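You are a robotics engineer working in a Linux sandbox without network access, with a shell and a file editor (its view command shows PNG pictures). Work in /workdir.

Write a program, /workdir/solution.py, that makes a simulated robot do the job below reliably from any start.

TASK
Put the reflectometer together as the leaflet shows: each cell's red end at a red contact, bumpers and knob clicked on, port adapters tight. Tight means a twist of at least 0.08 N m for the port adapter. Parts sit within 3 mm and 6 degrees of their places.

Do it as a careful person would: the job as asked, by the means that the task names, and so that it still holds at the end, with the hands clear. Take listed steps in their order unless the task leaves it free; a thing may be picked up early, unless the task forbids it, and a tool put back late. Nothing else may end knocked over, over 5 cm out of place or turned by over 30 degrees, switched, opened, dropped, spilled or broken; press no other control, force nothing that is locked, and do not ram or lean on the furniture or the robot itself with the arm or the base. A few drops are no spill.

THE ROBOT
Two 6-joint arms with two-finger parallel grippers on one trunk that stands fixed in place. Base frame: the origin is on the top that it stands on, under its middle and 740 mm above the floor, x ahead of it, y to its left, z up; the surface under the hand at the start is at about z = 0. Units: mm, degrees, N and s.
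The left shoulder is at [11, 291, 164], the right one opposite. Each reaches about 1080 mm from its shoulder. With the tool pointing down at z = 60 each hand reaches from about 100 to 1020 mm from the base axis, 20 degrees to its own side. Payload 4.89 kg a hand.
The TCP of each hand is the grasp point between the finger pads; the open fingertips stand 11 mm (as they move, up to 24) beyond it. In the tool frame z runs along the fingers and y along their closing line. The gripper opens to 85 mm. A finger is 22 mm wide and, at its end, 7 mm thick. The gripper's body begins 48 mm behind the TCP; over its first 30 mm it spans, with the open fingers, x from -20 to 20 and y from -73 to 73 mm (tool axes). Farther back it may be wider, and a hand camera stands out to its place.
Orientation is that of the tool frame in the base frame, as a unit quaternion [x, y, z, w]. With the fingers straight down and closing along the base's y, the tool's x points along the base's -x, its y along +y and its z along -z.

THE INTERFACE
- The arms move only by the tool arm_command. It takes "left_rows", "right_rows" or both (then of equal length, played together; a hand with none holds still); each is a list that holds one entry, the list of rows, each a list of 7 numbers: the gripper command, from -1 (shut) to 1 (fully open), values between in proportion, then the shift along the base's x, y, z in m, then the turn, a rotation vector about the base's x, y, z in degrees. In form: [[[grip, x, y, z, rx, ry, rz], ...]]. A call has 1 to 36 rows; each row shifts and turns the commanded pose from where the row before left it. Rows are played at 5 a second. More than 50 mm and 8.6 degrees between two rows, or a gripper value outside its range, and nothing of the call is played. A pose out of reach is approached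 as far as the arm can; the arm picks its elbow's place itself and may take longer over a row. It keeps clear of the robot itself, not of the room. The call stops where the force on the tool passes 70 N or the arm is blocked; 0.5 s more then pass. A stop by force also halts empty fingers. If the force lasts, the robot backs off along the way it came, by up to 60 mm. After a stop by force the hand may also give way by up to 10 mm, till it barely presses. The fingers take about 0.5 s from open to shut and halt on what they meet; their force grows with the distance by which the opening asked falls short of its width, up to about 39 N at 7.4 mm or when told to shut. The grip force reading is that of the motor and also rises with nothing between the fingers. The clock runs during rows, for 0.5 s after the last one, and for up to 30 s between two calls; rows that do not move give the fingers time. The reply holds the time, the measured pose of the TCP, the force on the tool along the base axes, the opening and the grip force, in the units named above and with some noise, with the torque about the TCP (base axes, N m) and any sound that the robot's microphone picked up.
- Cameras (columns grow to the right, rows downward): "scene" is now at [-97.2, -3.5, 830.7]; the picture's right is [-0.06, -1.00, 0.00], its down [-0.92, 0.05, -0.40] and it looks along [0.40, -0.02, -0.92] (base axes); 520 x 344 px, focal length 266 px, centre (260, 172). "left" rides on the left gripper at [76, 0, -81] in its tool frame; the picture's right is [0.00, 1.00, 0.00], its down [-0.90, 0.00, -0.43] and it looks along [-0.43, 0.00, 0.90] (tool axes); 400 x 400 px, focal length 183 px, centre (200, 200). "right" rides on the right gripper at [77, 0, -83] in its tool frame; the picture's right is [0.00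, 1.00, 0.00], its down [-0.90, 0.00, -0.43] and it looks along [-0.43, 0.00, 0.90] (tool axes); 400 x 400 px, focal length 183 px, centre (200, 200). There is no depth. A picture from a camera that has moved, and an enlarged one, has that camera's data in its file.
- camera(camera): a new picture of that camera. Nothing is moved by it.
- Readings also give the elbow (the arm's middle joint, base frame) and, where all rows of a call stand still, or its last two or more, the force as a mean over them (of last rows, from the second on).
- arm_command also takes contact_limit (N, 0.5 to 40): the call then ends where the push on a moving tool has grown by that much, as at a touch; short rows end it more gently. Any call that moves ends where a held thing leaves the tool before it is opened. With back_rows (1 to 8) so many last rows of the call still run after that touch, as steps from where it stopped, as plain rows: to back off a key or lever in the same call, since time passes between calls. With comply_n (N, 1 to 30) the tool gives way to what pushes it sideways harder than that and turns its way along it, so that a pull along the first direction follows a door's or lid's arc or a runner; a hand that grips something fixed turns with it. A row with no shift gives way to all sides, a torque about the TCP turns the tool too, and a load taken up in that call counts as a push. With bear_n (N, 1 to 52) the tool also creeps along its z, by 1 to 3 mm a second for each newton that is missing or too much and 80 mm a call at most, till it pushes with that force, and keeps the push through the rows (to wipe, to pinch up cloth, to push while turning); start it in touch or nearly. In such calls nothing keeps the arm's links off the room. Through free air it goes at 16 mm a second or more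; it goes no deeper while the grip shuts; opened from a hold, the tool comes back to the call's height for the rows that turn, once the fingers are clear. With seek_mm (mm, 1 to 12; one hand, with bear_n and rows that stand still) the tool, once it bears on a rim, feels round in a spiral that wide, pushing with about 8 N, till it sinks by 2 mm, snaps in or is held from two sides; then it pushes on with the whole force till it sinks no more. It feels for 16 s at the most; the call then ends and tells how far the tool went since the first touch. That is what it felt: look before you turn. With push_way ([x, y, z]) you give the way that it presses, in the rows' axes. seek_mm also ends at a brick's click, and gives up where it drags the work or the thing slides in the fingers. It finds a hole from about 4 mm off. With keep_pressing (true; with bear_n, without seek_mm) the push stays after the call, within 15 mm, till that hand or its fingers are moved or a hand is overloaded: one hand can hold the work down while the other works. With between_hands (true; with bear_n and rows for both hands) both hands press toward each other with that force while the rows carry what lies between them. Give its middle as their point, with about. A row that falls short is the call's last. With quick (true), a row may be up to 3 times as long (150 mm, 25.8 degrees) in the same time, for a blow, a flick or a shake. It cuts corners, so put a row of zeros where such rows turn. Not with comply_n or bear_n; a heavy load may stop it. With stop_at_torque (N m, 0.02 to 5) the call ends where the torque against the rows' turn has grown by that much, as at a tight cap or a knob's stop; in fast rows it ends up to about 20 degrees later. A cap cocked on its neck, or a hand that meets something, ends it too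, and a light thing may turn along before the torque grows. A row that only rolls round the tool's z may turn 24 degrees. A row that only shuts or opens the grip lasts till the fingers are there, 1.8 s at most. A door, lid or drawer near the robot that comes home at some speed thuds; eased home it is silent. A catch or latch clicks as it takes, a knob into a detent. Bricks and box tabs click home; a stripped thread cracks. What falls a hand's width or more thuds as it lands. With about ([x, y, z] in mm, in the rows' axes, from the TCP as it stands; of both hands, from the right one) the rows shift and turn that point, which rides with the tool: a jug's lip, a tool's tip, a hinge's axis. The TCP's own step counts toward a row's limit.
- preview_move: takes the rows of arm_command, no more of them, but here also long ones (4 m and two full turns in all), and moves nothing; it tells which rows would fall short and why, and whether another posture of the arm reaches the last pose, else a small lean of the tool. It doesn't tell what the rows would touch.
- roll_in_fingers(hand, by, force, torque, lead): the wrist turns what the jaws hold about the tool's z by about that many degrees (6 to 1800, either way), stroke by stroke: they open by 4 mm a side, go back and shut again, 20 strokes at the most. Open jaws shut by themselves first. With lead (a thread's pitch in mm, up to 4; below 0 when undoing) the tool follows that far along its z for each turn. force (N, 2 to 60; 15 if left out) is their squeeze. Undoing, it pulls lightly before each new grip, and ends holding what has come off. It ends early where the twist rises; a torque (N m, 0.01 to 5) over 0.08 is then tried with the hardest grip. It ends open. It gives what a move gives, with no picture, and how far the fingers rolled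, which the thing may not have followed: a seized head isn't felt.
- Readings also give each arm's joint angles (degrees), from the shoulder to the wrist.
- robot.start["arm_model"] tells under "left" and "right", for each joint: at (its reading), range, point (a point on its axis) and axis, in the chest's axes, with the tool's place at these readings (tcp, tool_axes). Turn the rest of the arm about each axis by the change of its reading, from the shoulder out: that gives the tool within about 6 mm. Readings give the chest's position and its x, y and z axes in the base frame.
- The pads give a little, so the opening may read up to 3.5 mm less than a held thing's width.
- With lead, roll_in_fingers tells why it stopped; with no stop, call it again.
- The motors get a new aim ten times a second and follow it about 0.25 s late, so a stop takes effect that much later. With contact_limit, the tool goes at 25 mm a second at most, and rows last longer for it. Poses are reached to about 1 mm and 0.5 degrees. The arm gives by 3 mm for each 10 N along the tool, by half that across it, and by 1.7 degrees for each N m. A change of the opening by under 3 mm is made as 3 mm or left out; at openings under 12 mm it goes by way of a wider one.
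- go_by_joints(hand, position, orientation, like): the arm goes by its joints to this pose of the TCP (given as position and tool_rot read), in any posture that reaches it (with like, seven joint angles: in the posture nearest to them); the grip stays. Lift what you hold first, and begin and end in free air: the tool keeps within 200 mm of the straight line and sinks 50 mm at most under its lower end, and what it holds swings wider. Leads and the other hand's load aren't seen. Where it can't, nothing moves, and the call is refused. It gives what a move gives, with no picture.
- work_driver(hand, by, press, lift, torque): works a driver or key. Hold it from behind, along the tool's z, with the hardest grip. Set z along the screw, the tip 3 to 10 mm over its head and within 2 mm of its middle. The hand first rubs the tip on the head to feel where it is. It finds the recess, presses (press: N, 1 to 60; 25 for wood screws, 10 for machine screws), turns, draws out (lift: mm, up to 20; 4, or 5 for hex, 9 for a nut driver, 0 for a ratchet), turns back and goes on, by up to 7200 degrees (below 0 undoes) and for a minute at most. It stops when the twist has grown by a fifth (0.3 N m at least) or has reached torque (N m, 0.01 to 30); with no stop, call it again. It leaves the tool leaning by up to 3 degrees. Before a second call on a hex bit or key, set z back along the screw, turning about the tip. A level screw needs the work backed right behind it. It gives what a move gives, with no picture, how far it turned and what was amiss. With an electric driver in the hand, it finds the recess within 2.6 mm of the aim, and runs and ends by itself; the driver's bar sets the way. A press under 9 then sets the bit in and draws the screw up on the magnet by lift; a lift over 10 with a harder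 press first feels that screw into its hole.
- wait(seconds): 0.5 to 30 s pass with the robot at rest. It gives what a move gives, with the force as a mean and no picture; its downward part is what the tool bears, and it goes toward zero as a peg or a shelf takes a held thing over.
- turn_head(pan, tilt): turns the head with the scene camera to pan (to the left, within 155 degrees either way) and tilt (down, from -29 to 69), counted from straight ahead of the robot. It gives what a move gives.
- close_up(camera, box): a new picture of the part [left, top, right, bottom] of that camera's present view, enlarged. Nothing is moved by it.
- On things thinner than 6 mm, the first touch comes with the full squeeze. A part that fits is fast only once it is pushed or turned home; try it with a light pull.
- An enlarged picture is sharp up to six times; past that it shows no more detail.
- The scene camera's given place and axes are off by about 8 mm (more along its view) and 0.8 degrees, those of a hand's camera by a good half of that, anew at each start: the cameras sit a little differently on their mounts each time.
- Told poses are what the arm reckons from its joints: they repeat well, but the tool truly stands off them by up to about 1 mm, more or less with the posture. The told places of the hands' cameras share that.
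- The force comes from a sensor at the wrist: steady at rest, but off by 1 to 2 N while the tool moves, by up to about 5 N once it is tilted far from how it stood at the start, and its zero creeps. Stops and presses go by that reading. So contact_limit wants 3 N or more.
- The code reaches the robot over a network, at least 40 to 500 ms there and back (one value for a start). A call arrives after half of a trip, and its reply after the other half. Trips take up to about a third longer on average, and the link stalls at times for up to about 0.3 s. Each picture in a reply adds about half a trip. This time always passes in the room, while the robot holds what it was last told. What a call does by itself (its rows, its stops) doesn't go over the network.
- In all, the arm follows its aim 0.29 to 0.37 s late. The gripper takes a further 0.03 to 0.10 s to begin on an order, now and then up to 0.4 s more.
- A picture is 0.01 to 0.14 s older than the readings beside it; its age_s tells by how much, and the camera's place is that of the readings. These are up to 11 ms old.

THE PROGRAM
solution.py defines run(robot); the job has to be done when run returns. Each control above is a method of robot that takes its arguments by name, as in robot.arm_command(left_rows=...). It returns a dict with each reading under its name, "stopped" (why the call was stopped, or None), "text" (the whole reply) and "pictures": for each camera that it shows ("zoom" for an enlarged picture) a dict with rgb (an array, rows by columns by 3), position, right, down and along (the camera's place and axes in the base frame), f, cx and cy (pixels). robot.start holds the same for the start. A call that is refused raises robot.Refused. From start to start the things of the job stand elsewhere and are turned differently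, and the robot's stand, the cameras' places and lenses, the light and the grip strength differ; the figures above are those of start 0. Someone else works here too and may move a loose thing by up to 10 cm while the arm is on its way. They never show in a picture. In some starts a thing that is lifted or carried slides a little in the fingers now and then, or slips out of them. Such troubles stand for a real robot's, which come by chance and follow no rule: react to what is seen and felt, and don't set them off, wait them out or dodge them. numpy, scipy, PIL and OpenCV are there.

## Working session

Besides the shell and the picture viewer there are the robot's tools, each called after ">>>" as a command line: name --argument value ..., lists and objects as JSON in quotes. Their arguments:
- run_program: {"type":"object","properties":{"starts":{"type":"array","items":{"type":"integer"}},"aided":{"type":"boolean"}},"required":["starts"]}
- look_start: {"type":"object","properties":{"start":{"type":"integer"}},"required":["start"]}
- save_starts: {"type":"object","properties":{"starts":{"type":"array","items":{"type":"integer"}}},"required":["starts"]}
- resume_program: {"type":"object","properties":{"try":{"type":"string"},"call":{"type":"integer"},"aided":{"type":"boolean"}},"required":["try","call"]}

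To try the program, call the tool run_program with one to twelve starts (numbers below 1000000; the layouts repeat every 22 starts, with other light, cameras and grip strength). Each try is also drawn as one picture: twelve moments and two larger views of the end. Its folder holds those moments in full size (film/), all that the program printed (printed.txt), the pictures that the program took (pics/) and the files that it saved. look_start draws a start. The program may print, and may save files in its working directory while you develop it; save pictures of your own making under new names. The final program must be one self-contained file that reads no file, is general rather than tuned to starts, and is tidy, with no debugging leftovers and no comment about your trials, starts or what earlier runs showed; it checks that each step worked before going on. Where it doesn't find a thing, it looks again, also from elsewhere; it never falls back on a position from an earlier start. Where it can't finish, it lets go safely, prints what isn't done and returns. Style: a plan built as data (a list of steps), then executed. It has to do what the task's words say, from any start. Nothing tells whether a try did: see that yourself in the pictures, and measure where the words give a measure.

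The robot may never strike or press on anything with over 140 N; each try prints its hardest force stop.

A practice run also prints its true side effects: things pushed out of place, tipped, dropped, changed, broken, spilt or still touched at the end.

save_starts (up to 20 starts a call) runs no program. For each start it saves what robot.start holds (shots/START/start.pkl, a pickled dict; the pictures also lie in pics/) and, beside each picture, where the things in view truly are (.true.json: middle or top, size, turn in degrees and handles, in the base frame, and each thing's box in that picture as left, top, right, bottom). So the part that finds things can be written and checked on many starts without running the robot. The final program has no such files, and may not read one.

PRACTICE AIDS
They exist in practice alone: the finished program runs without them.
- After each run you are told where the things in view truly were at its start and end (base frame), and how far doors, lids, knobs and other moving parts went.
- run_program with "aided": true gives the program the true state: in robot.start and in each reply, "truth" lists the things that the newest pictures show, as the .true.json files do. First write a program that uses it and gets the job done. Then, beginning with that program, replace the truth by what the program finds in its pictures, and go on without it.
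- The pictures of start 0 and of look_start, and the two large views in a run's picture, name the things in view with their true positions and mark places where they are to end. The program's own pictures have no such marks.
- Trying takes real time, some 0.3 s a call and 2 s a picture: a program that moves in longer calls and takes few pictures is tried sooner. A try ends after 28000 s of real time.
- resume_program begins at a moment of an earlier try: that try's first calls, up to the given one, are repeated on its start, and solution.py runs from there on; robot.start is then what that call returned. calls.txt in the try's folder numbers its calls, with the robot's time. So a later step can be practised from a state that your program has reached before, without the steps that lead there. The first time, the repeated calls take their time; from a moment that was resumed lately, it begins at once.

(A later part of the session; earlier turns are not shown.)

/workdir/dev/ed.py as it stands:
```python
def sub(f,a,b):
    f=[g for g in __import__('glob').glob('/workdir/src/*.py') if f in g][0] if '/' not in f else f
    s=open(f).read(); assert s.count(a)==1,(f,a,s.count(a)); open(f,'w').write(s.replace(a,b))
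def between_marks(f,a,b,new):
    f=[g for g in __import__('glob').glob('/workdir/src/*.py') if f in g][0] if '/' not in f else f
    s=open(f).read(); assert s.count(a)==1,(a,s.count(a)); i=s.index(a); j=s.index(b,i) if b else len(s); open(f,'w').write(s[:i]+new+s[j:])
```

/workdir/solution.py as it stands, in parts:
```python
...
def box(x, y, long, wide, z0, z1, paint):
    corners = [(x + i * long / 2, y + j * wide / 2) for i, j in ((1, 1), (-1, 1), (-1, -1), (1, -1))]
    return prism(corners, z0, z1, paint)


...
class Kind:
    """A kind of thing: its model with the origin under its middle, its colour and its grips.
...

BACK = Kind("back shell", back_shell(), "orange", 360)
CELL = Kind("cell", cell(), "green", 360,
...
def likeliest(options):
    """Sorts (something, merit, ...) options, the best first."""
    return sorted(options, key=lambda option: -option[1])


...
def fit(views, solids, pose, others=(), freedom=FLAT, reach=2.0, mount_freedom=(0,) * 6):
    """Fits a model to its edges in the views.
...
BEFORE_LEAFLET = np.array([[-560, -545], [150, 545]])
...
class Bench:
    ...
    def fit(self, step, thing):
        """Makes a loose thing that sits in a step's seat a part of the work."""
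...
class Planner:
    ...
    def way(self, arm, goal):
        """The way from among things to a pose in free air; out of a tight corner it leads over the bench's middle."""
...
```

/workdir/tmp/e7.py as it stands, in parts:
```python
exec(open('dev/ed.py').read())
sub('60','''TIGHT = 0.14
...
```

```bash
cd /workdir; cat src/60_job.py; cat build.py
```

```text
# --------------------------------------------------------------------------- the job

ATTEMPTS = 20
# The arm ignores very small steps, so exact poses are always approached along these offsets.
RUN_UP = [(4, -4, 8), (2, -2, 8), (0, 0, 6), (0, 0, 3), (0, 0, 1.5), (0, 0, 0), (0, 0, 0)]
TIGHT = 0.14
# A picture that shows nothing of use may also end in a numerical error.
MISHAPS = (Setback, ArithmeticError, LookupError, ValueError, cv2.error)


class Job:
    """Carries out the steps of the plan."""

    def __init__(self, robot):
        self.rig = Rig(robot)
        self.bench = Bench(self.rig.arms)
        self.planner = Planner(self.rig, self.bench)
        self.scout = Scout(self.rig, self.bench, self.planner)

    # ---- taking a part and letting it go

    def take(self, thing, step, detour):
        """Looks at a thing from close by and picks it up; gives the pick that was used."""
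        planner, view, looked_from = self.planner, None, None
        thing.tries += 1
        for _ in range(12 if thing.tries < 6 else 0):
            pick = planner.best_pick(thing, step, detour)
            if pick is None:
                break
            arm, tool = pick.arm, thing.pose @ pick.grasp
            note("pick", thing.kind.name, thing.pose, arm.name, pick.grip, "lie", thing.kind.part.lies.index(thing.kind), pick.direct, pick.cost, arm.posture(tool), "room", planner.room(arm, tool))  #DEV
            arm.set_opening(pick.grip.width + pick.grip.spare)
            lookout = [planner.lookout(arm, tool, thing)] * (looked_from is not arm)
            if not planner.allows(arm, *lookout, planner.backed_off(tool), tool):
                continue
            if lookout:
                planner.travel(arm, *lookout)
                view, looked_from = self.scout.sight(arm, thing), arm
                continue
            planner.failures.append((arm, tool))
            planner.travel(arm, planner.backed_off(tool))
            self.scout.sight_again(arm, thing, view)
            self.close_on(thing, pick)
            planner.failures.pop()
            return pick
        if thing.tries > 2:
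            self.scout.doubt(thing)
        raise Setback(f"no hand can get at the {thing.kind.name}")

    def close_on(self, thing, pick):
        arm, tool = pick.arm, thing.pose @ pick.grasp
        if not (arm.creep(tool @ at(z=-28), 5, 5) and arm.creep(tool, 3, 4)):
            raise Setback(f"the fingers met something on their way down to the {thing.kind.name}")
        opening = arm.jaws(0)
        if not -4.5 < opening - pick.grip.width < 2:
            arm.jaws(max(opening, pick.grip.width) + pick.grip.spare)
            raise Setback(f"the fingers shut to {opening} mm on the {thing.kind.name}")
        self.bench.loose.remove(thing)
        short = (inv(arm.pose) @ tool)[:3, 3] * [1, 0, 1]
        arm.held, arm.hold, arm.width = pick.kind, at(*short) @ pick.hold, pick.grip.width

    def let_go(self, arm, spare=4.5):
        """Opens the fingers and lifts the hand; gives the thing that was left behind."""
        thing, arm.held = arm.load, None
        self.bench.loose.append(thing)
        arm.jaws(max(arm.width + spare, arm.reading("opening")))
        for pose in self.planner.way_out(arm):
            arm.go(pose, pace=25)
        return thing

    def bring(self, arm, options):
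        """The first of (cost, place) options that the robot agrees the arm can bring its load to."""
        for _, place in options[:10]:
            tool = place @ inv(arm.hold)
            if self.planner.allows(arm, self.planner.hover(tool, arm.held, arm.hold), tool):
                return place
        raise Setback(f"the {arm.name} hand cannot bring the {arm.held.name} there")

    def hover_over(self, arm, place):
        self.planner.travel(arm, self.planner.hover(place @ inv(arm.hold), arm.held, arm.hold))

    def set_down(self, arm, step):
        """Puts what an arm holds on a free place, from where it can be taken better."""
        for _ in range(3):
            hold, place = arm.hold, self.bring(arm, self.planner.clearing(arm, step))
            note("set down at", place)  #DEV
            self.hover_over(arm, place)
            self.scout.find_hold(arm)
            if apart(hold, arm.hold) < 15:
                break
        self.hover_over(arm, place)
        tool = place @ inv(arm.hold)
        if arm.creep(shifted(tool, UP * 5), 5, 5):
            arm.creep(shifted(tool, -UP * 3), 1.2, 3)
        if (arm.pose - tool)[2, 3] > 9:
            self.planner.failures.append((arm, tool))
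            raise Setback(f"something is in the way where the {arm.held.name} was to be set down")
        thing = self.let_go(arm, 8)
        if tilt_of(place) > 4 or place[2, 3] > 4:
            self.scout.doubt(thing)

    # ---- putting a part in its seat

    def settle(self, arm, goal):
        """Brings the tool from above to a pose in free air as exactly as it goes; tells whether it got there."""
        trim = np.zeros(3)
        if not arm.creep(shifted(goal, RUN_UP[0]), 5, 5):
            return False
        for _ in range(3):
            if not arm.play([shifted(goal, trim + offset) for offset in RUN_UP], contact_limit=5):
                return False
            miss = (goal - arm.pose)[:3, 3] * [1, 1, 0]
            note("trim", miss, spin_of(goal @ inv(arm.pose)))  #DEV
            if norm(miss) < 0.35:
                break
            trim += 0.8 * miss
        return True

    def line_up(self, arm, step, turn):
        """Holds the part over its seat and measures both; gives the tool's pose with the part seated."""
        def seat():
            return self.bench.seat_of(step) @ turn

        self.hover_over(arm, self.planner.beside(arm, seat()) if arm.held is FRONT else seat())
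        self.scout.find_work(arm)
        self.hover_over(arm, seat())
        self.scout.find_hold(arm)
        self.hover_over(arm, seat())
        return seat() @ inv(arm.hold)

    def lower(self, arm, step, goal, may_seek):
        """Lowers the held part until it rests, feeling round on a rim if it may; tells whether it is deep enough."""
        def proud():
            return (arm.pose - goal)[2, 3] - step.rest

        allowed = min((step.depth - step.rest) / 2, 2.4)
        if (self.settle(arm, shifted(goal, UP * (step.depth + 2.5)))
                and arm.creep(shifted(arm.aim, -UP * (step.depth + 8)), 1.2, 4)):
            note("proud", -9.9)  #DEV
            return False
        note("proud", proud(), (arm.pose - goal)[:2, 3])  #DEV
        if may_seek and allowed < proud() < step.depth + 5:
            sank = "sank" in (arm.bear(7, 2, seek_mm=5)["stopped"] or "")
            allowed += 2 * (sank and not step.kind.period)
            note("sought", proud(), sank, (arm.pose - goal)[:2, 3])  #DEV
        return proud() < allowed

    def insert(self, arm, step):
        """Puts the held part into its seat; tells whether it came to rest there, level and deep enough."""
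        kind, bench = arm.held, self.bench
        options = self.planner.deliveries(arm, arm.load, arm.hold, arm.width, bench.seats_of(step))
        turn = inv(bench.seat_of(step)) @ self.bring(arm, options)
        for trial in range(3):
            goal = self.line_up(arm, step, turn)
            if self.lower(arm, step, goal, trial > 0 or not kind.period):
                if kind.period:
                    self.scout.find_hold(arm)
                note("misfit", np.array(bench.misfit(step, arm.load.pose)))  #DEV
                if bench.misfit(step, arm.load.pose)[2] < (2.5 if kind.period and kind is not CELL else 5):
                    return True
        self.planner.failures.append((arm, goal))
        return False

    # ---- making a part fast

    def feel(self, step, thing):
        """Touches the top of a part in its seat with the shut fingertips; gives the arm and the seated tool's pose."""
        top = self.bench.seat_of(step) @ at(z=thing.kind.size[2] + tip_reach(0))
        arm, tool = self.planner.easiest([top @ at(yaw=yaw) @ DOWN for yaw in range(0, 360, 15)], 0,
                                         self.bench.near(thing.pose, thing.kind, thing))
        self.planner.travel(arm, self.planner.backed_off(tool))
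        arm.jaws(0)
        if arm.creep(shifted(tool, UP * 6), 4, 4):
            arm.creep(shifted(tool, -UP * 4), 1.2, 4)
        note("felt", (arm.pose - tool)[:3, 3])  #DEV
        return arm, tool

    def click(self, step, thing):
        """Presses a part home."""
        arm, home = self.feel(step, thing)
        for force in (30, 42):
            if not -2.5 < (arm.pose - home)[2, 3] < step.rest + 2.5:
                break
            heard = arm.bear(force, 6).get("heard")
            arm.play([shifted(home, UP * 5)] * 2)
            arm.creep(shifted(home, -UP * 4), 1.2, 4)
            note("pressed", heard, (arm.pose - home)[:3, 3])  #DEV
            if (arm.pose - home)[2, 3] < (2.0 if heard else 1.2 if force > 30 else -np.inf):
                return
        raise Setback(f"the {thing.kind.name} has not clicked on")

    def screw(self, step, thing):
        """Turns a part that sits on its thread until it is tight."""
        grip, seat = thing.kind.grips[0], self.bench.seat_of(step)
        tools = [shifted(seat, [*(thing.pose - seat)[:2, 3], step.rest]) @ grasp_pose(thing.kind, grip, yaw)
                 for yaw in range(0, 360, 15)]
        arm, tool = self.planner.easiest(tools, grip.width + 9, self.bench.near(thing.pose, thing.kind, thing))
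        arm.set_opening(grip.width + 9)
        self.planner.travel(arm, self.planner.backed_off(tool))
        if not (self.settle(arm, shifted(tool, UP * 18)) and arm.creep(shifted(arm.aim, -UP * 18), 3, 4)):
            raise Setback(f"the fingers met something on their way down to the {thing.kind.name}")
        for _ in range(3):
            reply = arm.yielding("roll_in_fingers", hand=arm.name, by=1080, force=20, torque=TIGHT, lead=1)
            note("rolled", reply["text"][:300].replace("\n", " | "))  #DEV
            if "rose to the torque" in reply["text"]:
                arm, home = self.feel(step, thing)
                if abs((arm.pose - home)[2, 3]) < 1.8:
                    return
                break
        raise Setback(f"the {thing.kind.name} has not come tight")

    # ---- a whole step

    def choose(self, step, last_known):
        """The loose part to use for a step; one that has got lost is looked for first."""
        def candidates():
            return [thing for thing in bench.loose if thing.kind.part is step.kind]

        bench = self.bench
        if last_known is not None or not candidates():
            self.scout.search(step.kind, last_known)
        return min(candidates(), key=lambda thing: (not bench.is_at_seat(step, thing), thing.tries // 3,
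                                                    not thing.seen_close, norm((thing.pose - bench.work.pose)[:2, 3])))

    def attempt(self, step, last_known, detour, regrip):
        """Takes a step on from wherever its part is; tells whether the step is done."""
        if not all(arm.calibrated for arm in self.rig.arms):
            self.scout.survey()
        arm = next((arm for arm in self.rig.arms if arm.held), None)
        if arm is None:
            thing = self.choose(step, last_known)
            if thing.seen_close and self.bench.is_at_seat(step, thing):
                return self.finish(step, thing)
            pick = self.take(thing, step, detour)
            arm, regrip = pick.arm, not pick.direct
        if regrip or arm.held is not step.kind or not self.insert(arm, step):
            self.set_down(arm, step)
            return False
        if step.finish == "screw":
            arm.yielding("roll_in_fingers", hand=arm.name, by=300, force=20, lead=1)
        thing = self.let_go(arm)
        self.scout.check_seat(arm, step, thing)
        return self.finish(step, thing)

    def finish(self, step, thing):
        """Makes a part that lies in its seat fast. A large one may have hidden things where it lay."""
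        if step.finish:
            getattr(self, step.finish)(step, thing)
        self.bench.fit(step, thing)
        if thing.kind.large:
            with contextlib.suppress(Setback):
                self.scout.survey()
        return True

    def perform(self, step):
        """Tries a step until it is done, and tells whether it is."""
        last_known, troubles = None, 0
        self.planner.forget_failures()
        for count in range(ATTEMPTS):
            try:
                if self.attempt(step, last_known, 14 + 10 * count, troubles > 1):
                    return True
                last_known, troubles = None, 0
            except MISHAPS as setback:
                print(f"Trying again: {setback}.")
                note("SETBACK", setback if isinstance(setback, Setback) else "CRASH " + __import__("traceback").format_exc())  #DEV
                last_known = setback.point if isinstance(setback, Lost) else None
                troubles = troubles + 1 if any(arm.held for arm in self.rig.arms) else 0
        return False

    def stand_clear(self, step):
        """Sets down whatever is still held and takes both hands away."""
        for arm in self.rig.arms:
            for _ in range(3):
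                with contextlib.suppress(*MISHAPS):
                    if arm.held:
                        self.set_down(arm, step)
                    self.planner.park(arm)


def run(robot):
    robot = Spy(robot)  #DEV
    job, steps = Job(robot), list(PLAN)
    steps = steps[restore(job):]  #DEV
    while steps and job.perform(steps[0]):
        steps.pop(0)
        checkpoint(job, steps)  #DEV
    job.stand_clear((steps or PLAN)[0])
    last_look(job)  #DEV
    print("Not fitted: " + ", ".join(step.kind.name for step in steps) if steps else "The reflectometer is together.")
"""build.py final | dev [resume_state.pkl] [stop] [patchfile]"""
import sys,glob,re
mode=sys.argv[1]
parts=[open(f).read().rstrip('\n')+'\n' for f in sorted(glob.glob('src/*.py'))]
s=parts[0]+'\n'+'\n\n'.join(parts[1:])
if mode=='final':
    s=''.join(l for l in s.splitlines(True) if '#DEV' not in l)
else:
    a=dict(x.split('=') for x in sys.argv[2:])
    s+='\nRESUME=%r\nSTOP=%r\n'%(a.get('resume') and '/workdir/'+a['resume'],int(a.get('stop',0)))+open('dev/harness.py').read()
    if 'patch' in a: s+=open(a['patch']).read()
open('solution.py','w').write(s)
compile(s,'solution.py','exec')
```

```bash
cd /workdir; cp -r src tmp/src_033; python3 build.py final; awk 'length>120{print FILENAME":"FNR": "length": "$0}' solution.py; python3 -m pyflakes solution.py 2>&1 | head; cat dev/harness.py; cat summ.py
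```

```text
solution.py:369: 121: STAND = Kind("board rest", [box(0, 0, 124, 72, 0, 4, "tray"), *(box(x, 0, 8, 72, 4, 15, "tray") for x in (55.5, -55.5))],
solution.py:1271: 123:         return abs(point[1] - self.leaflet.pose[1, 3]) < BEFORE_LEAFLET[1, 1] and norm(feet - point[:2], axis=1).min() > 72
solution.py:1538: 122:         """The ways to take a thing by its grips, the best first. The detour is the cost of setting it down on the way."""
solution.py:1778: 121:         pose = likeliest(fit([first, view], kind.solids, thing.pose, others, freedom, reach) for reach in (4, 1.5))[0][0]
python3.13: No module named pyflakes
import pickle, time, os
_T0 = time.time()
_N = [0]
_PICS = [0]
def _fmt(a):
    if isinstance(a, np.ndarray) and a.shape == (4, 4):
        return "<%.2f %.2f %.2f y%.2f t%.2f>" % (*a[:3, 3], yaw_of(a), tilt_of(a))
    if isinstance(a, np.ndarray):
        return "[" + " ".join("%.2f" % v for v in a.ravel()) + "]"
    if isinstance(a, (float, np.floating)):
        return "%.2f" % a
    if isinstance(a, Grip):
        return "grip(%g,%g,y%g,w%g)" % (a.x, a.y, a.yaw, a.width)
    return str(a)
def note(*a):
    with open("log.txt", "a") as f:
        print(*[_fmt(x) for x in a], file=f)
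class Spy:
    def __init__(s, r):
        s.r, s.start, s.Refused = r, r.start, r.Refused
    def __getattr__(s, name):
        def call(**k):
            _N[0] += 1
            try:
                r = getattr(s.r, name)(**k)
            except s.Refused as e:
                note("    #%d" % _N[0], name, "REFUSED", e)
                raise
            h = k.get("hand") or ("left" if "left_rows" in k else "right" if "right_rows" in k else None)
            o = {a: b for a, b in k.items() if not a.endswith("_rows") and a not in ("hand", "push_way")}
            if name == "preview_move":
                note("    #%d" % _N[0], "preview", r["text"][:200])
            elif h:
                known = ("left", "right", "time", "chest", "head", "text", "pictures", "stopped", "truth")
                extra = {a: b for a, b in r.items() if not a.startswith(known)}
                note("    #%d" % _N[0], "t%.0f/%.0f" % (r["time"], time.time() - _T0), h[0], len(k.get(h + "_rows", [[]])[0]), o or "", r[h + "_position"], "F", r[h + "_wrist_force"], "Tz", r[h + "_wrist_torque"][2],
                     "o", r[h + "_opening"], r[h + "_finger_force"], r["stopped"] or "", extra or "", *[l for l in r["text"].splitlines() if "short" in l])
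            if "truth" in r and r.get("pictures"):
                s.truth = r["truth"]
            return r
        return call
def record(arm, picture, view):
    _PICS[0] += 1
    if view is not None:
        view.number = _N[0]
    os.makedirs("rec", exist_ok=True)
    d = dict(picture, rgb=cv2.imencode(".png", np.clip(picture["rgb"], 0, 255).astype(np.uint8))[1])
    if arm:
        d.update(mount=arm.mount, gain=arm.gain, tool=arm.pose, opening=arm.reading("opening"), held=arm.held and arm.held.name, hold=arm.hold, hand=arm.name)
    if _JOB:
        d["state"] = _state(_JOB[0])
    pickle.dump(d, open("rec/%04d.pkl" % _N[0], "wb"))
def show(view, solids, pose, others=()):
    im = (255 * (np.clip(view.rgb, 0, 255) / 255) ** .8).astype(np.uint8)
    o = likeliest_outline(view, solids, pose, others, 0.8)
    if len(o.points):
        px = view.project(carry(pose, o.points)); t, f = o.match(pose, .6)
        ok = f & (norm(t - px, axis=1) < 1.6 * np.maximum(.7, .25 * o.scale))
        for p, a in zip(px, ok):
            cv2.circle(im, tuple(np.round(p * 8).astype(int)), 6, (0, 255, 0) if a else (255, 0, 255), -1, cv2.LINE_AA, 3)
    os.makedirs("fit", exist_ok=True)
    name = "fit/%04d" % getattr(view, "number", _N[0])
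    while os.path.exists(name + ".jpg"):
        name += "b"
    cv2.imwrite(name + ".jpg", im[..., ::-1])
    note("      shown", name)
_JOB = []
def _state(job):
    b = job.bench
    return dict(leaflet=b.leaflet and b.leaflet.pose, work=b.work and b.work.pose, loose=[(t.kind.name, t.pose, t.seen_close) for t in b.loose],
                fitted=[(t.kind.name, t.pose) for t in b.fitted], mount=job.rig.mount,
                arms=[(a.mount, a.gain, a.calibrated, a.aim, a.grip, a.held and a.held.name, a.hold) for a in job.rig.arms])
def checkpoint(job, steps):
    n = len(job.bench.fitted)
    note("=== step", n, steps and steps[0].kind.name, "call", _N[0], "cpu", time.process_time())
    pickle.dump(_state(job), open("state_%02d.pkl" % n, "wb"))
    if STOP and n > STOP:
        steps.clear()
def load_state(job, s):
    kinds, b = {k.name: k for k in LOOSE + [BACK]}, job.bench
    kinds["board stand"] = STAND
    b.leaflet = Thing(LEAFLET, s["leaflet"])
    b.fitted = [Thing(kinds[n], p) for n, p in s["fitted"]]
    b.work = Thing(Kind("work", [so.moved(p.pose) for p in b.fitted for so in p.kind.solids], "orange", 360), s["work"], True)
    b.loose = [Thing(kinds[n], p, c) for n, p, c in s["loose"]]
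    job.rig.mount = s["mount"]
    for a, v in zip(job.rig.arms, s["arms"]):
        a.mount, a.gain, a.calibrated, a.aim, a.grip = v[:5]
        a.held, a.hold = v[5] and kinds[v[5]], v[6]
def restore(job):
    _JOB.append(job)
    if not RESUME or job.rig.state["time"] < 5:
        return 0
    s = pickle.load(open(RESUME, "rb"))
    load_state(job, s.get("state", s))
    if "state" in s:
        for a in job.rig.arms:
            a.aim = a.pose
            if a.held: a.width = min((g.width for g in a.held.grips), key=lambda w: abs(w - a.reading("opening")))
    return len(job.bench.fitted) - 1
def snap(arm, name, box=None):
    if box: p = arm.rig.call("close_up", camera=arm.name, box=box)["pictures"]["zoom"]
    else: p = arm.rig.call("camera", camera=arm.name)["pictures"][arm.name]
    cv2.imwrite(name + ".png", np.asarray(p["rgb"])[..., ::-1])
    pickle.dump(dict(p, mount=arm.mount, gain=arm.gain, tool=arm.pose, opening=arm.reading("opening")), open(name + ".pkl", "wb"))
def measure(arm, tag):
    v = arm.look(carry(arm.pose @ arm.hold, arm.held.cloud), 6)
    res = []
    for b in (-12, -8, -4, 0, 4, 8, 12):
        p = arm.pose @ at(z=20) @ frame(spin([0, b, 0])) @ at(z=-20) @ arm.hold
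        r = fit([v.shrunk(2)], arm.held.solids, p, (), (3, 3, 3, 5, 5, 5), 5)
        res.append(fit([v], arm.held.solids, r.pose, (), (3, 3, 3, 5, 5, 5), 2))
    r = max(res, key=lambda r: r.support)
    note(tag, r.support, inv(arm.pose @ arm.hold) @ r.pose, spin_of(inv(arm.pose @ arm.hold) @ r.pose), arm.reading("wrist_torque"))
    show(v, arm.held.solids, r.pose)
def last_look(job):
    if job.bench.leaflet and not STOP:
        v = job.rig.overview()
        p = find_leaflet(v)
        note("END leaflet", "GONE" if p is None else "%.0f %.0f" % (p[0, 3], yaw_of(p)))
import sys,glob,re
for d in sorted(glob.glob('/workdir/runs/%s*'%sys.argv[1])):
    out=[];cur='1:'
    for l in open(d+'/log.txt'):
        l=l.strip()
        if l.startswith('=== step'): out.append(cur);cur=l.split()[2]+':'
        elif l.startswith('proud'): cur+=' %.1f'%float(l.split()[1])
        elif l.startswith('sought'): cur+='~%.1f'%float(l.split()[1])
        elif l.startswith('END'): cur+=' '+l
        elif l.startswith('examined'): cur+=' E'+re.search(r' (\d) <',l).group(1)
        elif l.startswith('spots'): cur+=' L'
        elif l.startswith('felt'): cur+=' f%.1f'%float(l.strip(']').split()[-1])
        elif l.startswith('pressed'): cur+=' p%.1f%s'%(float(l.strip(']').split()[-1]),'' if 'None' in l else '*')
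        elif l.startswith('rolled'): cur+=' R'+('!' if 'rose to the torque' in l else '')
        elif l.startswith('set down'): cur+=' DOWN'
        elif l.startswith('SETBACK'): cur+=' SLIP' if 'slipped' in l else ' X'
        elif l.startswith('not allowed'): cur+=' na'
        elif l.startswith('#'):
            if 'leant' in l or 'blocked' in l or 'passed its limit' in l: cur+=' HIT'
            m=re.search(r"'heard': '([^']*)'",l)
            if m and 'bear_n' not in l: cur+=' (%s)'%m.group(1)
        m=re.match(r'(in hand|slid\?).* (\d\.\d\d) \d+ \[(.*)\] \[(.*)\]',l)
        if m:
            v=[float(x) for x in (m.group(3)+' '+m.group(4)).split()];s=float(m.group(2))
            if (max(map(abs,v[:3]))>1.8 or max(map(abs,v[3:]))>2.5) and (m.group(1)=='in hand' or s>max(last+.12,.45)): cur+=' <%.2f x%.1f y%.1f z%.1f p%.1f>'%(s,v[0],v[1],v[2],v[4])
            last=s
    print(d.split('/')[-1],' | '.join(out+[cur]))
```

```bash
cd /workdir; cat > tmp/e1.py <<'EOF'
exec(open('dev/ed.py').read())
sub('20','''STAND = Kind("board rest", [box(0, 0, 124, 72, 0, 4, "tray"), *(box(x, 0, 8, 72, 4, 15, "tray") for x in (55.5, -55.5))],
             "bright warm", 180)''','''STAND = Kind("board rest", board_rest(), "bright warm", 180)''')
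sub('20','''BACK = Kind("back shell"''','''def board_rest():
    return [box(0, 0, 124, 72, 0, 4, "tray"), *(box(x, 0, 8, 72, 4, 15, "tray") for x in (55.5, -55.5))]


BACK = Kind("back shell"''')
sub('55','''        return abs(point[1] - self.leaflet.pose[1, 3]) < BEFORE_LEAFLET[1, 1] and norm(feet - point[:2], axis=1).min() > 72''',
'''        aside = abs(point[1] - self.leaflet.pose[1, 3])
        return aside < BEFORE_LEAFLET[1, 1] and norm(feet - point[:2], axis=1).min() > 72''')
sub('55','''"""The ways to take a thing by its grips, the best first. The detour is the cost of setting it down on the way."""''',
'''"""The ways to take a thing by its grips, the best first. The detour is the cost of setting it down first."""''')
sub('58','''        pose = likeliest(fit([first, view], kind.solids, thing.pose, others, freedom, reach) for reach in (4, 1.5))[0][0]
''','''        fits = [fit([first, view], kind.solids, thing.pose, others, freedom, reach) for reach in (4, 1.5)]
        pose = likeliest(fits)[0].pose
''')
EOF
python3 tmp/e1.py; python3 build.py final; awk 'length>120' solution.py; python3 build.py dev
```

```text
(no output)
```

>>> run_program --starts '[100,101,102,103,104,105,106,107,108,109,110,111]'

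```text
start 100: the program ran to its end; ended at 1354 s after 576 calls; force stops 0; side effects: none; picture: runs/034_start100/film.png
truly, at the start (base frame, mm): back shell middle [295.0, 70.0, 22.0], turned -90.0 degrees; banded cell middle [248.0, -58.0, 9.0], turned 102.0 degrees; banded cell middle [147.0, -27.0, 9.0], turned -5.0 degrees; banded cell middle [255.0, -184.0, 15.0], turned -90.0 degrees; laser module middle [427.0, -241.0, 9.0], turned 49.0 degrees; detector module middle [421.0, -306.0, 9.0], turned -122.0 degrees; keypad board middle [455.0, 372.0, 27.0], turned -164.0 degrees; display module middle [347.0, -102.0, 6.0], turned 103.0 degrees; front shell middle [273.0, 375.0, 14.0], turned 93.0 degrees; jog knob middle [304.0, -315.0, 7.0], turned -58.0 degrees; port adapter middle [453.0, -66.0, 10.0], turned -18.0 degrees; port adapter middle [427.0, -138.0, 10.0], turned -66.0 degrees; corner bumper middle [401.0, 214.0, 8.0], turned -39.0 degrees; corner bumper middle [411.0, 99.0, 8.0], turned -32.0 degrees; corner bumper middle [448.0, 153.0, 8.0], turned -66.0 degrees; corner bumper middle [399.0, -14.0, 8.0], turned 97.0 degrees
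truly, at the end (base frame, mm): back shell middle [295.0, 72.0, 22.0], turned -90.0 degrees; keypad board middle [295.0, 72.0, 37.0], turned -90.0 degrees; display module middle [290.0, 103.0, 31.0], turned 90.0 degrees; front shell middle [295.0, 72.0, 41.0], turned -89.0 degrees; jog knob middle [322.0, 22.0, 48.0], turned -13.0 degrees; port adapter middle [334.0, 128.0, 60.0], turned 13.0 degrees; corner bumper middle [240.0, -26.0, 41.0], turned 152.0 degrees; corner bumper middle [352.0, -26.0, 41.0], turned -47.0 degrees; corner bumper middle [350.0, 170.0, 41.0], turned 11.0 degrees; corner bumper middle [238.0, 169.0, 41.0], turned 66.0 degrees
The reflectometer is together.

start 101: the program ran to its end; ended at 1285 s after 584 calls; force stops 0; side effects: none; picture: runs/034_start101/film.png
truly, at the start (base frame, mm): back shell middle [187.0, -69.0, 22.0], turned 91.0 degrees; banded cell middle [260.0, -244.0, 15.0], turned -92.0 degrees; banded cell middle [168.0, -265.0, 9.0], turned 85.0 degrees; banded cell middle [270.0, -404.0, 9.0], turned -72.0 degrees; laser module middle [391.0, -352.0, 9.0], turned 1.0 degrees; detector module middle [206.0, -541.0, 9.0], turned 125.0 degrees; keypad board middle [457.0, 231.0, 30.0], turned 167.0 degrees; display module middle [377.0, -193.0, 6.0], turned 14.0 degrees; green key cap middle [281.0, -532.0, 10.0], turned 124.0 degrees; yellow key cap middle [494.0, -374.0, 10.0], turned 175.0 degrees; blue key cap middle [431.0, -565.0, 10.0], turned -22.0 degrees; red key cap middle [331.0, -522.0, 10.0], turned 39.0 degrees; front shell middle [145.0, 215.0, 14.0], turned 132.0 degrees; jog knob middle [439.0, -427.0, 7.0], turned 131.0 degrees; port adapter middle [461.0, -301.0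, 10.0], turned -148.0 degrees; port adapter middle [406.0, -279.0, 10.0], turned -85.0 degrees
truly, at the end (base frame, mm): back shell middle [185.0, -72.0, 22.0], turned 90.0 degrees; keypad board middle [185.0, -72.0, 37.0], turned 91.0 degrees; display module middle [189.0, -103.0, 31.0], turned 91.0 degrees; front shell middle [185.0, -71.0, 41.0], turned 91.0 degrees; jog knob middle [157.0, -22.0, 48.0], turned -150.0 degrees; port adapter middle [145.0, -88.0, 60.0], turned -79.0 degrees; port adapter middle [145.0, -128.0, 60.0], turned 6.0 degrees; corner bumper middle [242.0, -169.0, 41.0], turned -52.0 degrees; corner bumper middle [130.0, -170.0, 41.0], turned 131.0 degrees; corner bumper middle [128.0, 26.0, 41.0], turned 79.0 degrees; corner bumper middle [240.0, 27.0, 41.0], turned -112.0 degrees
Trying again: the display module slipped out of the fingers.
The reflectometer is together.

start 102: the program ran to its end; ended at 1413 s after 612 calls; force stops 0; side effects: none; picture: runs/034_start102/film.png
truly, at the start (base frame, mm): back shell middle [294.0, 141.0, 22.0], turned -100.0 degrees; banded cell middle [274.0, -55.0, 15.0], turned -99.0 degrees; banded cell middle [268.0, -93.0, 15.0], turned -99.0 degrees; banded cell middle [262.0, -130.0, 15.0], turned -99.0 degrees; laser module middle [467.0, -226.0, 9.0], turned 99.0 degrees; detector module middle [164.0, -39.0, 9.0], turned -111.0 degrees; keypad board middle [470.0, 442.0, 26.0], turned 73.0 degrees; display module middle [136.0, -276.0, 6.0], turned -38.0 degrees; blue key cap middle [472.0, 74.0, 10.0], turned 83.0 degrees; red key cap middle [415.0, -41.0, 10.0], turned 168.0 degrees; front shell middle [249.0, 344.0, 14.0], turned 0.0 degrees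; jog knob middle [371.0, -241.0, 7.0], turned -37.0 degrees; port adapter middle [410.0, 43.0, 10.0], turned 167.0 degrees; port adapter middle [556.0, -184.0, 10.0], turned -153.0 degrees; corner bumper middle [458.0, 278.0, 8.0], turned 2.0 degrees; corner bumper middle [425.0, 170.0, 8.0], turned -73.0 degrees
truly, at the end (base frame, mm): back shell middle [294.0, 142.0, 22.0], turned -100.0 degrees; keypad board middle [294.0, 142.0, 37.0], turned -100.0 degrees; display module middle [296.0, 174.0, 31.0], turned 80.0 degrees; front shell middle [294.0, 141.0, 41.0], turned -100.0 degrees; jog knob middle [312.0, 88.0, 48.0], turned -2.0 degrees; corner bumper middle [222.0, 55.0, 41.0], turned -5.0 degrees; corner bumper middle [332.0, 36.0, 41.0], turned 82.0 degrees; corner bumper middle [256.0, 248.0, 41.0], turned -94.0 degrees; corner bumper middle [366.0, 229.0, 41.0], turned -161.0 degrees
Trying again: the laser module slipped out of the fingers.
Trying again: the fingers shut to 0.0 mm on the jog knob.
Trying again: the jog knob does not lie as it seemed to.
The reflectometer is together.

start 103: the program ran to its end; ended at 1187 s after 561 calls; force stops 0; side effects: none; picture: runs/034_start103/film.png
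truly, at the start (base frame, mm): back shell middle [246.0, 10.0, 22.0], turned -174.0 degrees; banded cell middle [116.0, -116.0, 9.0], turned -112.0 degrees; banded cell middle [351.0, -144.0, 9.0], turned -32.0 degrees; banded cell middle [345.0, -234.0, 9.0], turned 26.0 degrees; laser module middle [302.0, -324.0, 9.0], turned -144.0 degrees; detector module middle [409.0, -180.0, 9.0], turned 165.0 degrees; keypad board middle [505.0, 350.0, 27.0], turned 29.0 degrees; display module middle [580.0, -309.0, 6.0], turned -136.0 degrees; yellow key cap middle [454.0, -62.0, 10.0], turned -160.0 degrees; blue key cap middle [452.0, -120.0, 10.0], turned -155.0 degrees; front shell middle [136.0, 235.0, 14.0], turned 132.0 degrees; jog knob middle [412.0, -364.0, 7.0], turned 28.0 degrees; port adapter middle [495.0, -269.0, 10.0], turned -140.0 degrees; port adapter middle [455.0, -266.0, 10.0], turned -85.0 degrees; corner bumper middle [361.0, 142.0, 8.0], turned 65.0 degrees; corner bumper middle [391.0, 53.0, 8.0], turned -3.0 degrees
truly, at the end (base frame, mm): back shell middle [246.0, 9.0, 22.0], turned -174.0 degrees; banded cell middle [281.0, 13.0, 12.0], turned 6.0 degrees; banded cell middle [249.0, 10.0, 12.0], turned -174.0 degrees; detector module middle [175.0, 3.0, 12.0], turned -174.0 degrees; keypad board middle [247.0, 10.0, 37.0], turned -175.0 degrees; display module middle [278.0, 17.0, 31.0], turned -175.0 degrees; yellow key cap middle [183.0, 9.0, 35.0], turned 176.0 degrees; blue key cap middle [208.0, 39.0, 35.0], turned -63.0 degrees; front shell middle [246.0, 9.0, 41.0], turned -175.0 degrees; port adapter middle [266.0, -29.0, 60.0], turned -134.0 degrees; port adapter middle [306.0, -25.0, 60.0], turned -86.0 degrees; corner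 bumper middle [349.0, -37.0, 41.0], turned 130.0 degrees; corner bumper middle [154.0, -56.0, 41.0], turned -117.0 degrees; corner bumper middle [339.0, 75.0, 41.0], turned -70.0 degrees; corner bumper middle [144.0, 56.0, 41.0], turned -4.0 degrees
Trying again: the keypad board does not lie as it seemed to.
The reflectometer is together.

start 104: the program ran to its end; ended at 1226 s after 562 calls; force stops 0; side effects: none; picture: runs/034_start104/film.png
truly, at the start (base frame, mm): back shell middle [292.0, 26.0, 22.0], turned 91.0 degrees; banded cell middle [166.0, -82.0, 9.0], turned -20.0 degrees; banded cell middle [297.0, -170.0, 15.0], turned -86.0 degrees; banded cell middle [57.0, -223.0, 9.0], turned -68.0 degrees; laser module middle [234.0, -339.0, 9.0], turned 15.0 degrees; detector module middle [377.0, -499.0, 9.0], turned 40.0 degrees; keypad board middle [399.0, 350.0, 29.0], turned 100.0 degrees; display module middle [505.0, -381.0, 6.0], turned -173.0 degrees; green key cap middle [418.0, -116.0, 10.0], turned 14.0 degrees; yellow key cap middle [393.0, -381.0, 10.0], turned -146.0 degrees; blue key cap middle [482.0, -260.0, 10.0], turned -21.0 degrees; red key cap middle [485.0, -310.0, 10.0], turned 131.0 degrees; front shell middle [240.0, 307.0, 14.0], turned -89.0 degrees; jog knob middle [342.0, -329.0, 7.0], turned -129.0 degrees; port adapter middle [457.0, -108.0, 10.0], turned 96.0 degrees; port adapter middle [406.0, -272.0, 10.0], turned -74.0 degrees
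truly, at the end (base frame, mm): back shell middle [291.0, 26.0, 22.0], turned 92.0 degrees; keypad board middle [291.0, 26.0, 37.0], turned 92.0 degrees; display module middle [296.0, -6.0, 31.0], turned -88.0 degrees; green key cap middle [296.0, 62.0, 35.0], turned 6.0 degrees; front shell middle [291.0, 26.0, 41.0], turned 92.0 degrees; jog knob middle [262.0, 75.0, 48.0], turned -68.0 degrees; port adapter middle [253.0, -31.0, 60.0], turned 172.0 degrees; corner bumper middle [344.0, 126.0, 41.0], turned 155.0 degrees; corner bumper middle [350.0, -70.0, 41.0], turned 162.0 degrees; corner bumper middle [232.0, 122.0, 41.0], turned 40.0 degrees; corner bumper middle [238.0, -74.0, 41.0], turned 9.0 degrees
Trying again: the fingers shut to 0.0 mm on the detector module.
Trying again: the detector module does not lie as it seemed to.
The reflectometer is together.

start 105: the program ran to its end; ended at 1262 s after 555 calls; force stops 0; side effects: none; picture: runs/034_start105/film.png
truly, at the start (base frame, mm): back shell middle [313.0, -38.0, 22.0], turned -91.0 degrees; banded cell middle [278.0, -194.0, 15.0], turned -96.0 degrees; banded cell middle [274.0, -232.0, 15.0], turned -96.0 degrees; banded cell middle [131.0, -225.0, 9.0], turned 69.0 degrees; detector module middle [483.0, -386.0, 9.0], turned 16.0 degrees; keypad board middle [464.0, 291.0, 29.0], turned -57.0 degrees; display module middle [163.0, -76.0, 6.0], turned -68.0 degrees; yellow key cap middle [344.0, -429.0, 10.0], turned 23.0 degrees; blue key cap middle [396.0, -232.0, 10.0], turned 63.0 degrees; front shell middle [122.0, 200.0, 14.0], turned -171.0 degrees; jog knob middle [300.0, -383.0, 7.0], turned -165.0 degrees; port adapter middle [447.0, -228.0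, 10.0], turned 163.0 degrees; port adapter middle [392.0, -291.0, 10.0], turned -169.0 degrees; corner bumper middle [329.0, 109.0, 8.0], turned 99.0 degrees; corner bumper middle [458.0, 7.0, 8.0], turned 42.0 degrees; corner bumper middle [441.0, -47.0, 8.0], turned -92.0 degrees
truly, at the end (base frame, mm): back shell middle [313.0, -36.0, 22.0], turned -91.0 degrees; keypad board middle [313.0, -36.0, 37.0], turned -91.0 degrees; display module middle [310.0, -4.0, 31.0], turned -91.0 degrees; blue key cap middle [279.0, -72.0, 35.0], turned 148.0 degrees; front shell middle [313.0, -37.0, 41.0], turned -90.0 degrees; jog knob middle [339.0, -86.0, 48.0], turned -148.0 degrees; port adapter middle [354.0, 19.0, 60.0], turned -127.0 degrees; port adapter middle [353.0, -21.0, 60.0], turned -65.0 degrees; corner bumper middle [258.0, 62.0, 41.0], turned 128.0 degrees; corner bumper middle [370.0, 61.0, 41.0], turned 146.0 degrees; corner bumper middle [368.0, -135.0, 41.0], turned -168.0 degrees; corner bumper middle [256.0, -134.0, 41.0], turned -112.0 degrees
The reflectometer is together.

start 106: the program ran to its end; ended at 1589 s after 600 calls; force stops 0; side effects: none; picture: runs/034_start106/film.png
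truly, at the start (base frame, mm): back shell middle [295.0, 70.0, 22.0], turned -90.0 degrees; banded cell middle [179.0, -87.0, 9.0], turned -29.0 degrees; banded cell middle [322.0, -162.0, 15.0], turned -79.0 degrees; banded cell middle [330.0, -200.0, 15.0], turned -79.0 degrees; laser module middle [394.0, -355.0, 9.0], turned -133.0 degrees; detector module middle [158.0, -160.0, 9.0], turned -154.0 degrees; keypad board middle [452.0, 368.0, 27.0], turned -101.0 degrees; display module middle [135.0, 75.0, 6.0], turned -166.0 degrees; green key cap middle [423.0, -284.0, 10.0], turned -83.0 degrees; yellow key cap middle [474.0, -13.0, 10.0], turned -53.0 degrees; front shell middle [241.0, 389.0, 14.0], turned 99.0 degrees; jog knob middle [222.0, -184.0, 7.0], turned -33.0 degrees; port adapter middle [413.0, -82.0, 10.0], turned -80.0 degrees; port adapter middle [431.0, -185.0, 10.0], turned -40.0 degrees; corner bumper middle [460.0, 221.0, 8.0], turned -145.0 degrees; corner bumper middle [422.0, 112.0, 8.0], turned 160.0 degrees
truly, at the end (base frame, mm): back shell middle [301.0, 141.0, 22.0], turned -89.0 degrees; keypad board middle [301.0, 141.0, 37.0], turned -89.0 degrees; display module middle [297.0, 173.0, 31.0], turned -89.0 degrees; yellow key cap middle [296.0, 77.0, 35.0], turned -22.0 degrees; front shell middle [301.0, 141.0, 41.0], turned -89.0 degrees; corner bumper middle [243.0, 238.0, 41.0], turned -142.0 degrees; corner bumper middle [358.0, 44.0, 41.0], turned -35.0 degrees; corner bumper middle [355.0, 240.0, 41.0], turned -143.0 degrees; corner bumper middle [246.0, 42.0, 41.0], turned -43.0 degrees
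Trying again: the work was not where it had been.
Trying again: the cell slipped out of the fingers.
The reflectometer is together.

start 107: the program ran to its end; ended at 1464 s after 587 calls; force stops 0; side effects: none; picture: runs/034_start107/film.png
truly, at the start (base frame, mm): back shell middle [233.0, 18.0, 22.0], turned 169.0 degrees; banded cell middle [255.0, -258.0, 15.0], turned -90.0 degrees; banded cell middle [172.0, -230.0, 9.0], turned 1.0 degrees; banded cell middle [255.0, -334.0, 15.0], turned -90.0 degrees; laser module middle [322.0, -425.0, 9.0], turned -102.0 degrees; detector module middle [284.0, -122.0, 9.0], turned 29.0 degrees; keypad board middle [451.0, 262.0, 25.0], turned 29.0 degrees; display module middle [368.0, -317.0, 6.0], turned 118.0 degrees; green key cap middle [553.0, -470.0, 10.0], turned -141.0 degrees; yellow key cap middle [451.0, -471.0, 10.0], turned -34.0 degrees; blue key cap middle [511.0, -401.0, 10.0], turned -114.0 degrees; red key cap middle [397.0, -402.0, 10.0], turned 78.0 degrees; front shell middle [161.0, 248.0, 14.0], turned 86.0 degrees; jog knob middle [482.0, -563.0, 7.0], turned 161.0 degrees; port adapter middle [380.0, -159.0, 10.0], turned -134.0 degrees; port adapter middle [460.0, -254.0, 10.0], turned 105.0 degrees
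truly, at the end (base frame, mm): back shell middle [234.0, 17.0, 22.0], turned 169.0 degrees; keypad board middle [234.0, 17.0, 37.0], turned 169.0 degrees; display module middle [266.0, 15.0, 31.0], turned 169.0 degrees; blue key cap middle [205.0, 56.0, 35.0], turned 21.0 degrees; front shell middle [234.0, 17.0, 41.0], turned 169.0 degrees; jog knob middle [180.0, 0.0, 48.0], turned -105.0 degrees; port adapter middle [281.0, -33.0, 60.0], turned -64.0 degrees; port adapter middle [242.0, -25.0, 60.0], turned 136.0 degrees; corner bumper middle [341.0, 54.0, 41.0], turned -146.0 degrees; corner bumper middle [127.0, -19.0, 41.0], turned 84.0 degrees; corner bumper middle [320.0, -56.0, 41.0], turned -163.0 degrees; corner bumper middle [148.0, 91.0, 41.0], turned 23.0 degrees
Trying again: the cell slipped out of the fingers.
Trying again: the front shell slipped out of the fingers.
The reflectometer is together.

start 108: the program ran to its end; ended at 1401 s after 644 calls; force stops 0; side effects: none; picture: runs/034_start108/film.png
truly, at the start (base frame, mm): back shell middle [231.0, 13.0, 22.0], turned -5.0 degrees; banded cell middle [207.0, -112.0, 9.0], turned 73.0 degrees; banded cell middle [265.0, -233.0, 15.0], turned 175.0 degrees; banded cell middle [124.0, -130.0, 9.0], turned 8.0 degrees; laser module middle [532.0, -305.0, 9.0], turned 111.0 degrees; detector module middle [501.0, -421.0, 9.0], turned 146.0 degrees; keypad board middle [411.0, 337.0, 29.0], turned 81.0 degrees; display module middle [435.0, -143.0, 6.0], turned 174.0 degrees; blue key cap middle [439.0, -78.0, 10.0], turned 164.0 degrees; front shell middle [227.0, 282.0, 14.0], turned -104.0 degrees; jog knob middle [356.0, -345.0, 7.0], turned 173.0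 degrees; port adapter middle [452.0, -230.0, 10.0], turned 67.0 degrees; corner bumper middle [387.0, 76.0, 8.0], turned 126.0 degrees; corner bumper middle [419.0, 130.0, 8.0], turned 67.0 degrees; corner bumper middle [399.0, -12.0, 8.0], turned -159.0 degrees; corner bumper middle [449.0, -18.0, 8.0], turned -79.0 degrees
truly, at the end (base frame, mm): back shell middle [230.0, 13.0, 22.0], turned -5.0 degrees; keypad board middle [229.0, 13.0, 37.0], turned -5.0 degrees; display module middle [197.0, 12.0, 31.0], turned 175.0 degrees; blue key cap middle [262.0, -23.0, 35.0], turned -141.0 degrees; front shell middle [229.0, 13.0, 41.0], turned -5.0 degrees; jog knob middle [281.0, 36.0, 48.0], turned -125.0 degrees; port adapter middle [217.0, 55.0, 60.0], turned 121.0 degrees; port adapter middle [177.0, 58.0, 60.0], turned 99.0 degrees; corner bumper middle [332.0, 61.0, 41.0], turned -163.0 degrees; corner bumper middle [323.0, -51.0, 41.0], turned 33.0 degrees; corner bumper middle [127.0, -34.0, 41.0], turned -164.0 degrees; corner bumper middle [137.0, 77.0, 41.0], turned 157.0 degrees
Trying again: the fingers shut to 21.1 mm on the cell.
Trying again: the laser module slipped out of the fingers.
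Trying again: the display module slipped out of the fingers.
The reflectometer is together.

start 109: the program ran to its end; ended at 1275 s after 572 calls; force stops 0; side effects: none; picture: runs/034_start109/film.png
truly, at the start (base frame, mm): back shell middle [297.0, 22.0, 22.0], turned -92.0 degrees; banded cell middle [327.0, -107.0, 9.0], turned -139.0 degrees; banded cell middle [91.0, -184.0, 9.0], turned 144.0 degrees; banded cell middle [165.0, -185.0, 9.0], turned -138.0 degrees; laser module middle [238.0, -438.0, 9.0], turned -170.0 degrees; keypad board middle [424.0, 274.0, 29.0], turned -93.0 degrees; display module middle [487.0, -292.0, 6.0], turned -156.0 degrees; yellow key cap middle [447.0, -58.0, 10.0], turned 103.0 degrees; red key cap middle [407.0, -109.0, 10.0], turned 115.0 degrees; front shell middle [178.0, 253.0, 14.0], turned -14.0 degrees; jog knob middle [454.0, -451.0, 7.0], turned -26.0 degrees; port adapter middle [399.0, -171.0, 10.0], turned 0.0 degrees; port adapter middle [335.0, -270.0, 10.0], turned -166.0 degrees; corner bumper middle [427.0, 161.0, 8.0], turned 119.0 degrees; corner bumper middle [411.0, 29.0, 8.0], turned -75.0 degrees; corner bumper middle [460.0, 5.0, 8.0], turned -140.0 degrees
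truly, at the end (base frame, mm): back shell middle [297.0, 22.0, 22.0], turned -93.0 degrees; keypad board middle [297.0, 21.0, 37.0], turned -93.0 degrees; display module middle [295.0, 53.0, 31.0], turned -93.0 degrees; front shell middle [297.0, 22.0, 41.0], turned -93.0 degrees; jog knob middle [322.0, -30.0, 48.0], turned 33.0 degrees; corner bumper middle [358.0, 117.0, 41.0], turned 170.0 degrees; corner bumper middle [348.0, -79.0, 42.0], turned -93.0 degrees; corner bumper middle [246.0, 122.0, 41.0], turned -157.0 degrees; corner bumper middle [237.0, -74.0, 41.0], turned 107.0 degrees
Trying again: the fingers shut to 0.0 mm on the corner bumper.
Trying again: the corner bumper does not lie as it seemed to.
The reflectometer is together.

start 110: the program ran to its end; ended at 1437 s after 599 calls; force stops 0; side effects: none; picture: runs/034_start110/film.png
truly, at the start (base frame, mm): back shell middle [202.0, 43.0, 22.0], turned 164.0 degrees; banded cell middle [300.0, -147.0, 15.0], turned -83.0 degrees; banded cell middle [305.0, -185.0, 15.0], turned -83.0 degrees; banded cell middle [150.0, -239.0, 9.0], turned 170.0 degrees; detector module middle [293.0, -299.0, 9.0], turned -69.0 degrees; keypad board middle [436.0, 309.0, 29.0], turned -73.0 degrees; display module middle [435.0, -333.0, 6.0], turned 48.0 degrees; green key cap middle [403.0, -414.0, 10.0], turned -30.0 degrees; front shell middle [158.0, 265.0, 14.0], turned 175.0 degrees; port adapter middle [393.0, -104.0, 10.0], turned -17.0 degrees; port adapter middle [451.0, -189.0, 10.0], turned 155.0 degrees; corner bumper middle [467.0, 130.0, 8.0], turned 145.0 degrees; corner bumper middle [414.0, -17.0, 8.0], turned -177.0 degrees; corner bumper middle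 [364.0, -54.0, 8.0], turned 142.0 degrees; corner bumper middle [466.0, -87.0, 8.0], turned 131.0 degrees; leaflet middle [604.0, -10.0, 133.0], turned -90.0 degrees
truly, at the end (base frame, mm): back shell middle [201.0, 40.0, 22.0], turned 165.0 degrees; keypad board middle [202.0, 40.0, 37.0], turned 165.0 degrees; display module middle [234.0, 36.0, 31.0], turned 165.0 degrees; front shell middle [202.0, 40.0, 41.0], turned 165.0 degrees; jog knob middle [146.0, 27.0, 48.0], turned 68.0 degrees; port adapter middle [245.0, -13.0, 60.0], turned 57.0 degrees; corner bumper middle [282.0, -40.0, 41.0], turned -78.0 degrees; corner bumper middle [311.0, 69.0, 41.0], turned 48.0 degrees; corner bumper middle [92.0, 11.0, 41.0], turned -37.0 degrees; corner bumper middle [121.0, 119.0, 41.0], turned 43.0 degrees
Trying again: the fingers shut to 0.0 mm on the green key cap.
Trying again: the green key cap does not lie as it seemed to.
The reflectometer is together.

start 111: the program ran to its end; ended at 1656 s after 657 calls; force stops 0; side effects: none; picture: runs/034_start111/film.png
truly, at the start (base frame, mm): back shell middle [169.0, 114.0, 22.0], turned -3.0 degrees; banded cell middle [263.0, -12.0, 9.0], turned 108.0 degrees; banded cell middle [279.0, -128.0, 15.0], turned -87.0 degrees; banded cell middle [188.0, -188.0, 9.0], turned 78.0 degrees; laser module middle [116.0, -17.0, 9.0], turned 28.0 degrees; detector module middle [148.0, -268.0, 9.0], turned -7.0 degrees; keypad board middle [446.0, 401.0, 29.0], turned -84.0 degrees; display module middle [395.0, -25.0, 6.0], turned 124.0 degrees; green key cap middle [442.0, -185.0, 10.0], turned -171.0 degrees; yellow key cap middle [411.0, -274.0, 10.0], turned -47.0 degrees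; blue key cap middle [474.0, -79.0, 10.0], turned 164.0 degrees; red key cap middle [578.0, -232.0, 10.0], turned 119.0 degrees; front shell middle [224.0, 436.0, 14.0], turned -67.0 degrees; jog knob middle [518.0, -344.0, 7.0], turned 68.0 degrees; port adapter middle [476.0, -3.0, 10.0], turned -172.0 degrees; port adapter middle [349.0, -223.0, 10.0], turned -117.0 degrees
truly, at the end (base frame, mm): back shell middle [167.0, 115.0, 22.0], turned -1.0 degrees; keypad board middle [168.0, 116.0, 37.0], turned -1.0 degrees; display module middle [136.0, 112.0, 31.0], turned 179.0 degrees; front shell middle [167.0, 115.0, 41.0], turned -1.0 degrees; jog knob middle [218.0, 142.0, 48.0], turned 139.0 degrees; corner bumper middle [265.0, 58.0, 41.0], turned 129.0 degrees; corner bumper middle [69.0, 61.0, 41.0], turned 121.0 degrees; corner bumper middle [70.0, 173.0, 41.0], turned 111.0 degrees
Trying again: the detector module slipped out of the fingers.
The reflectometer is together.
```

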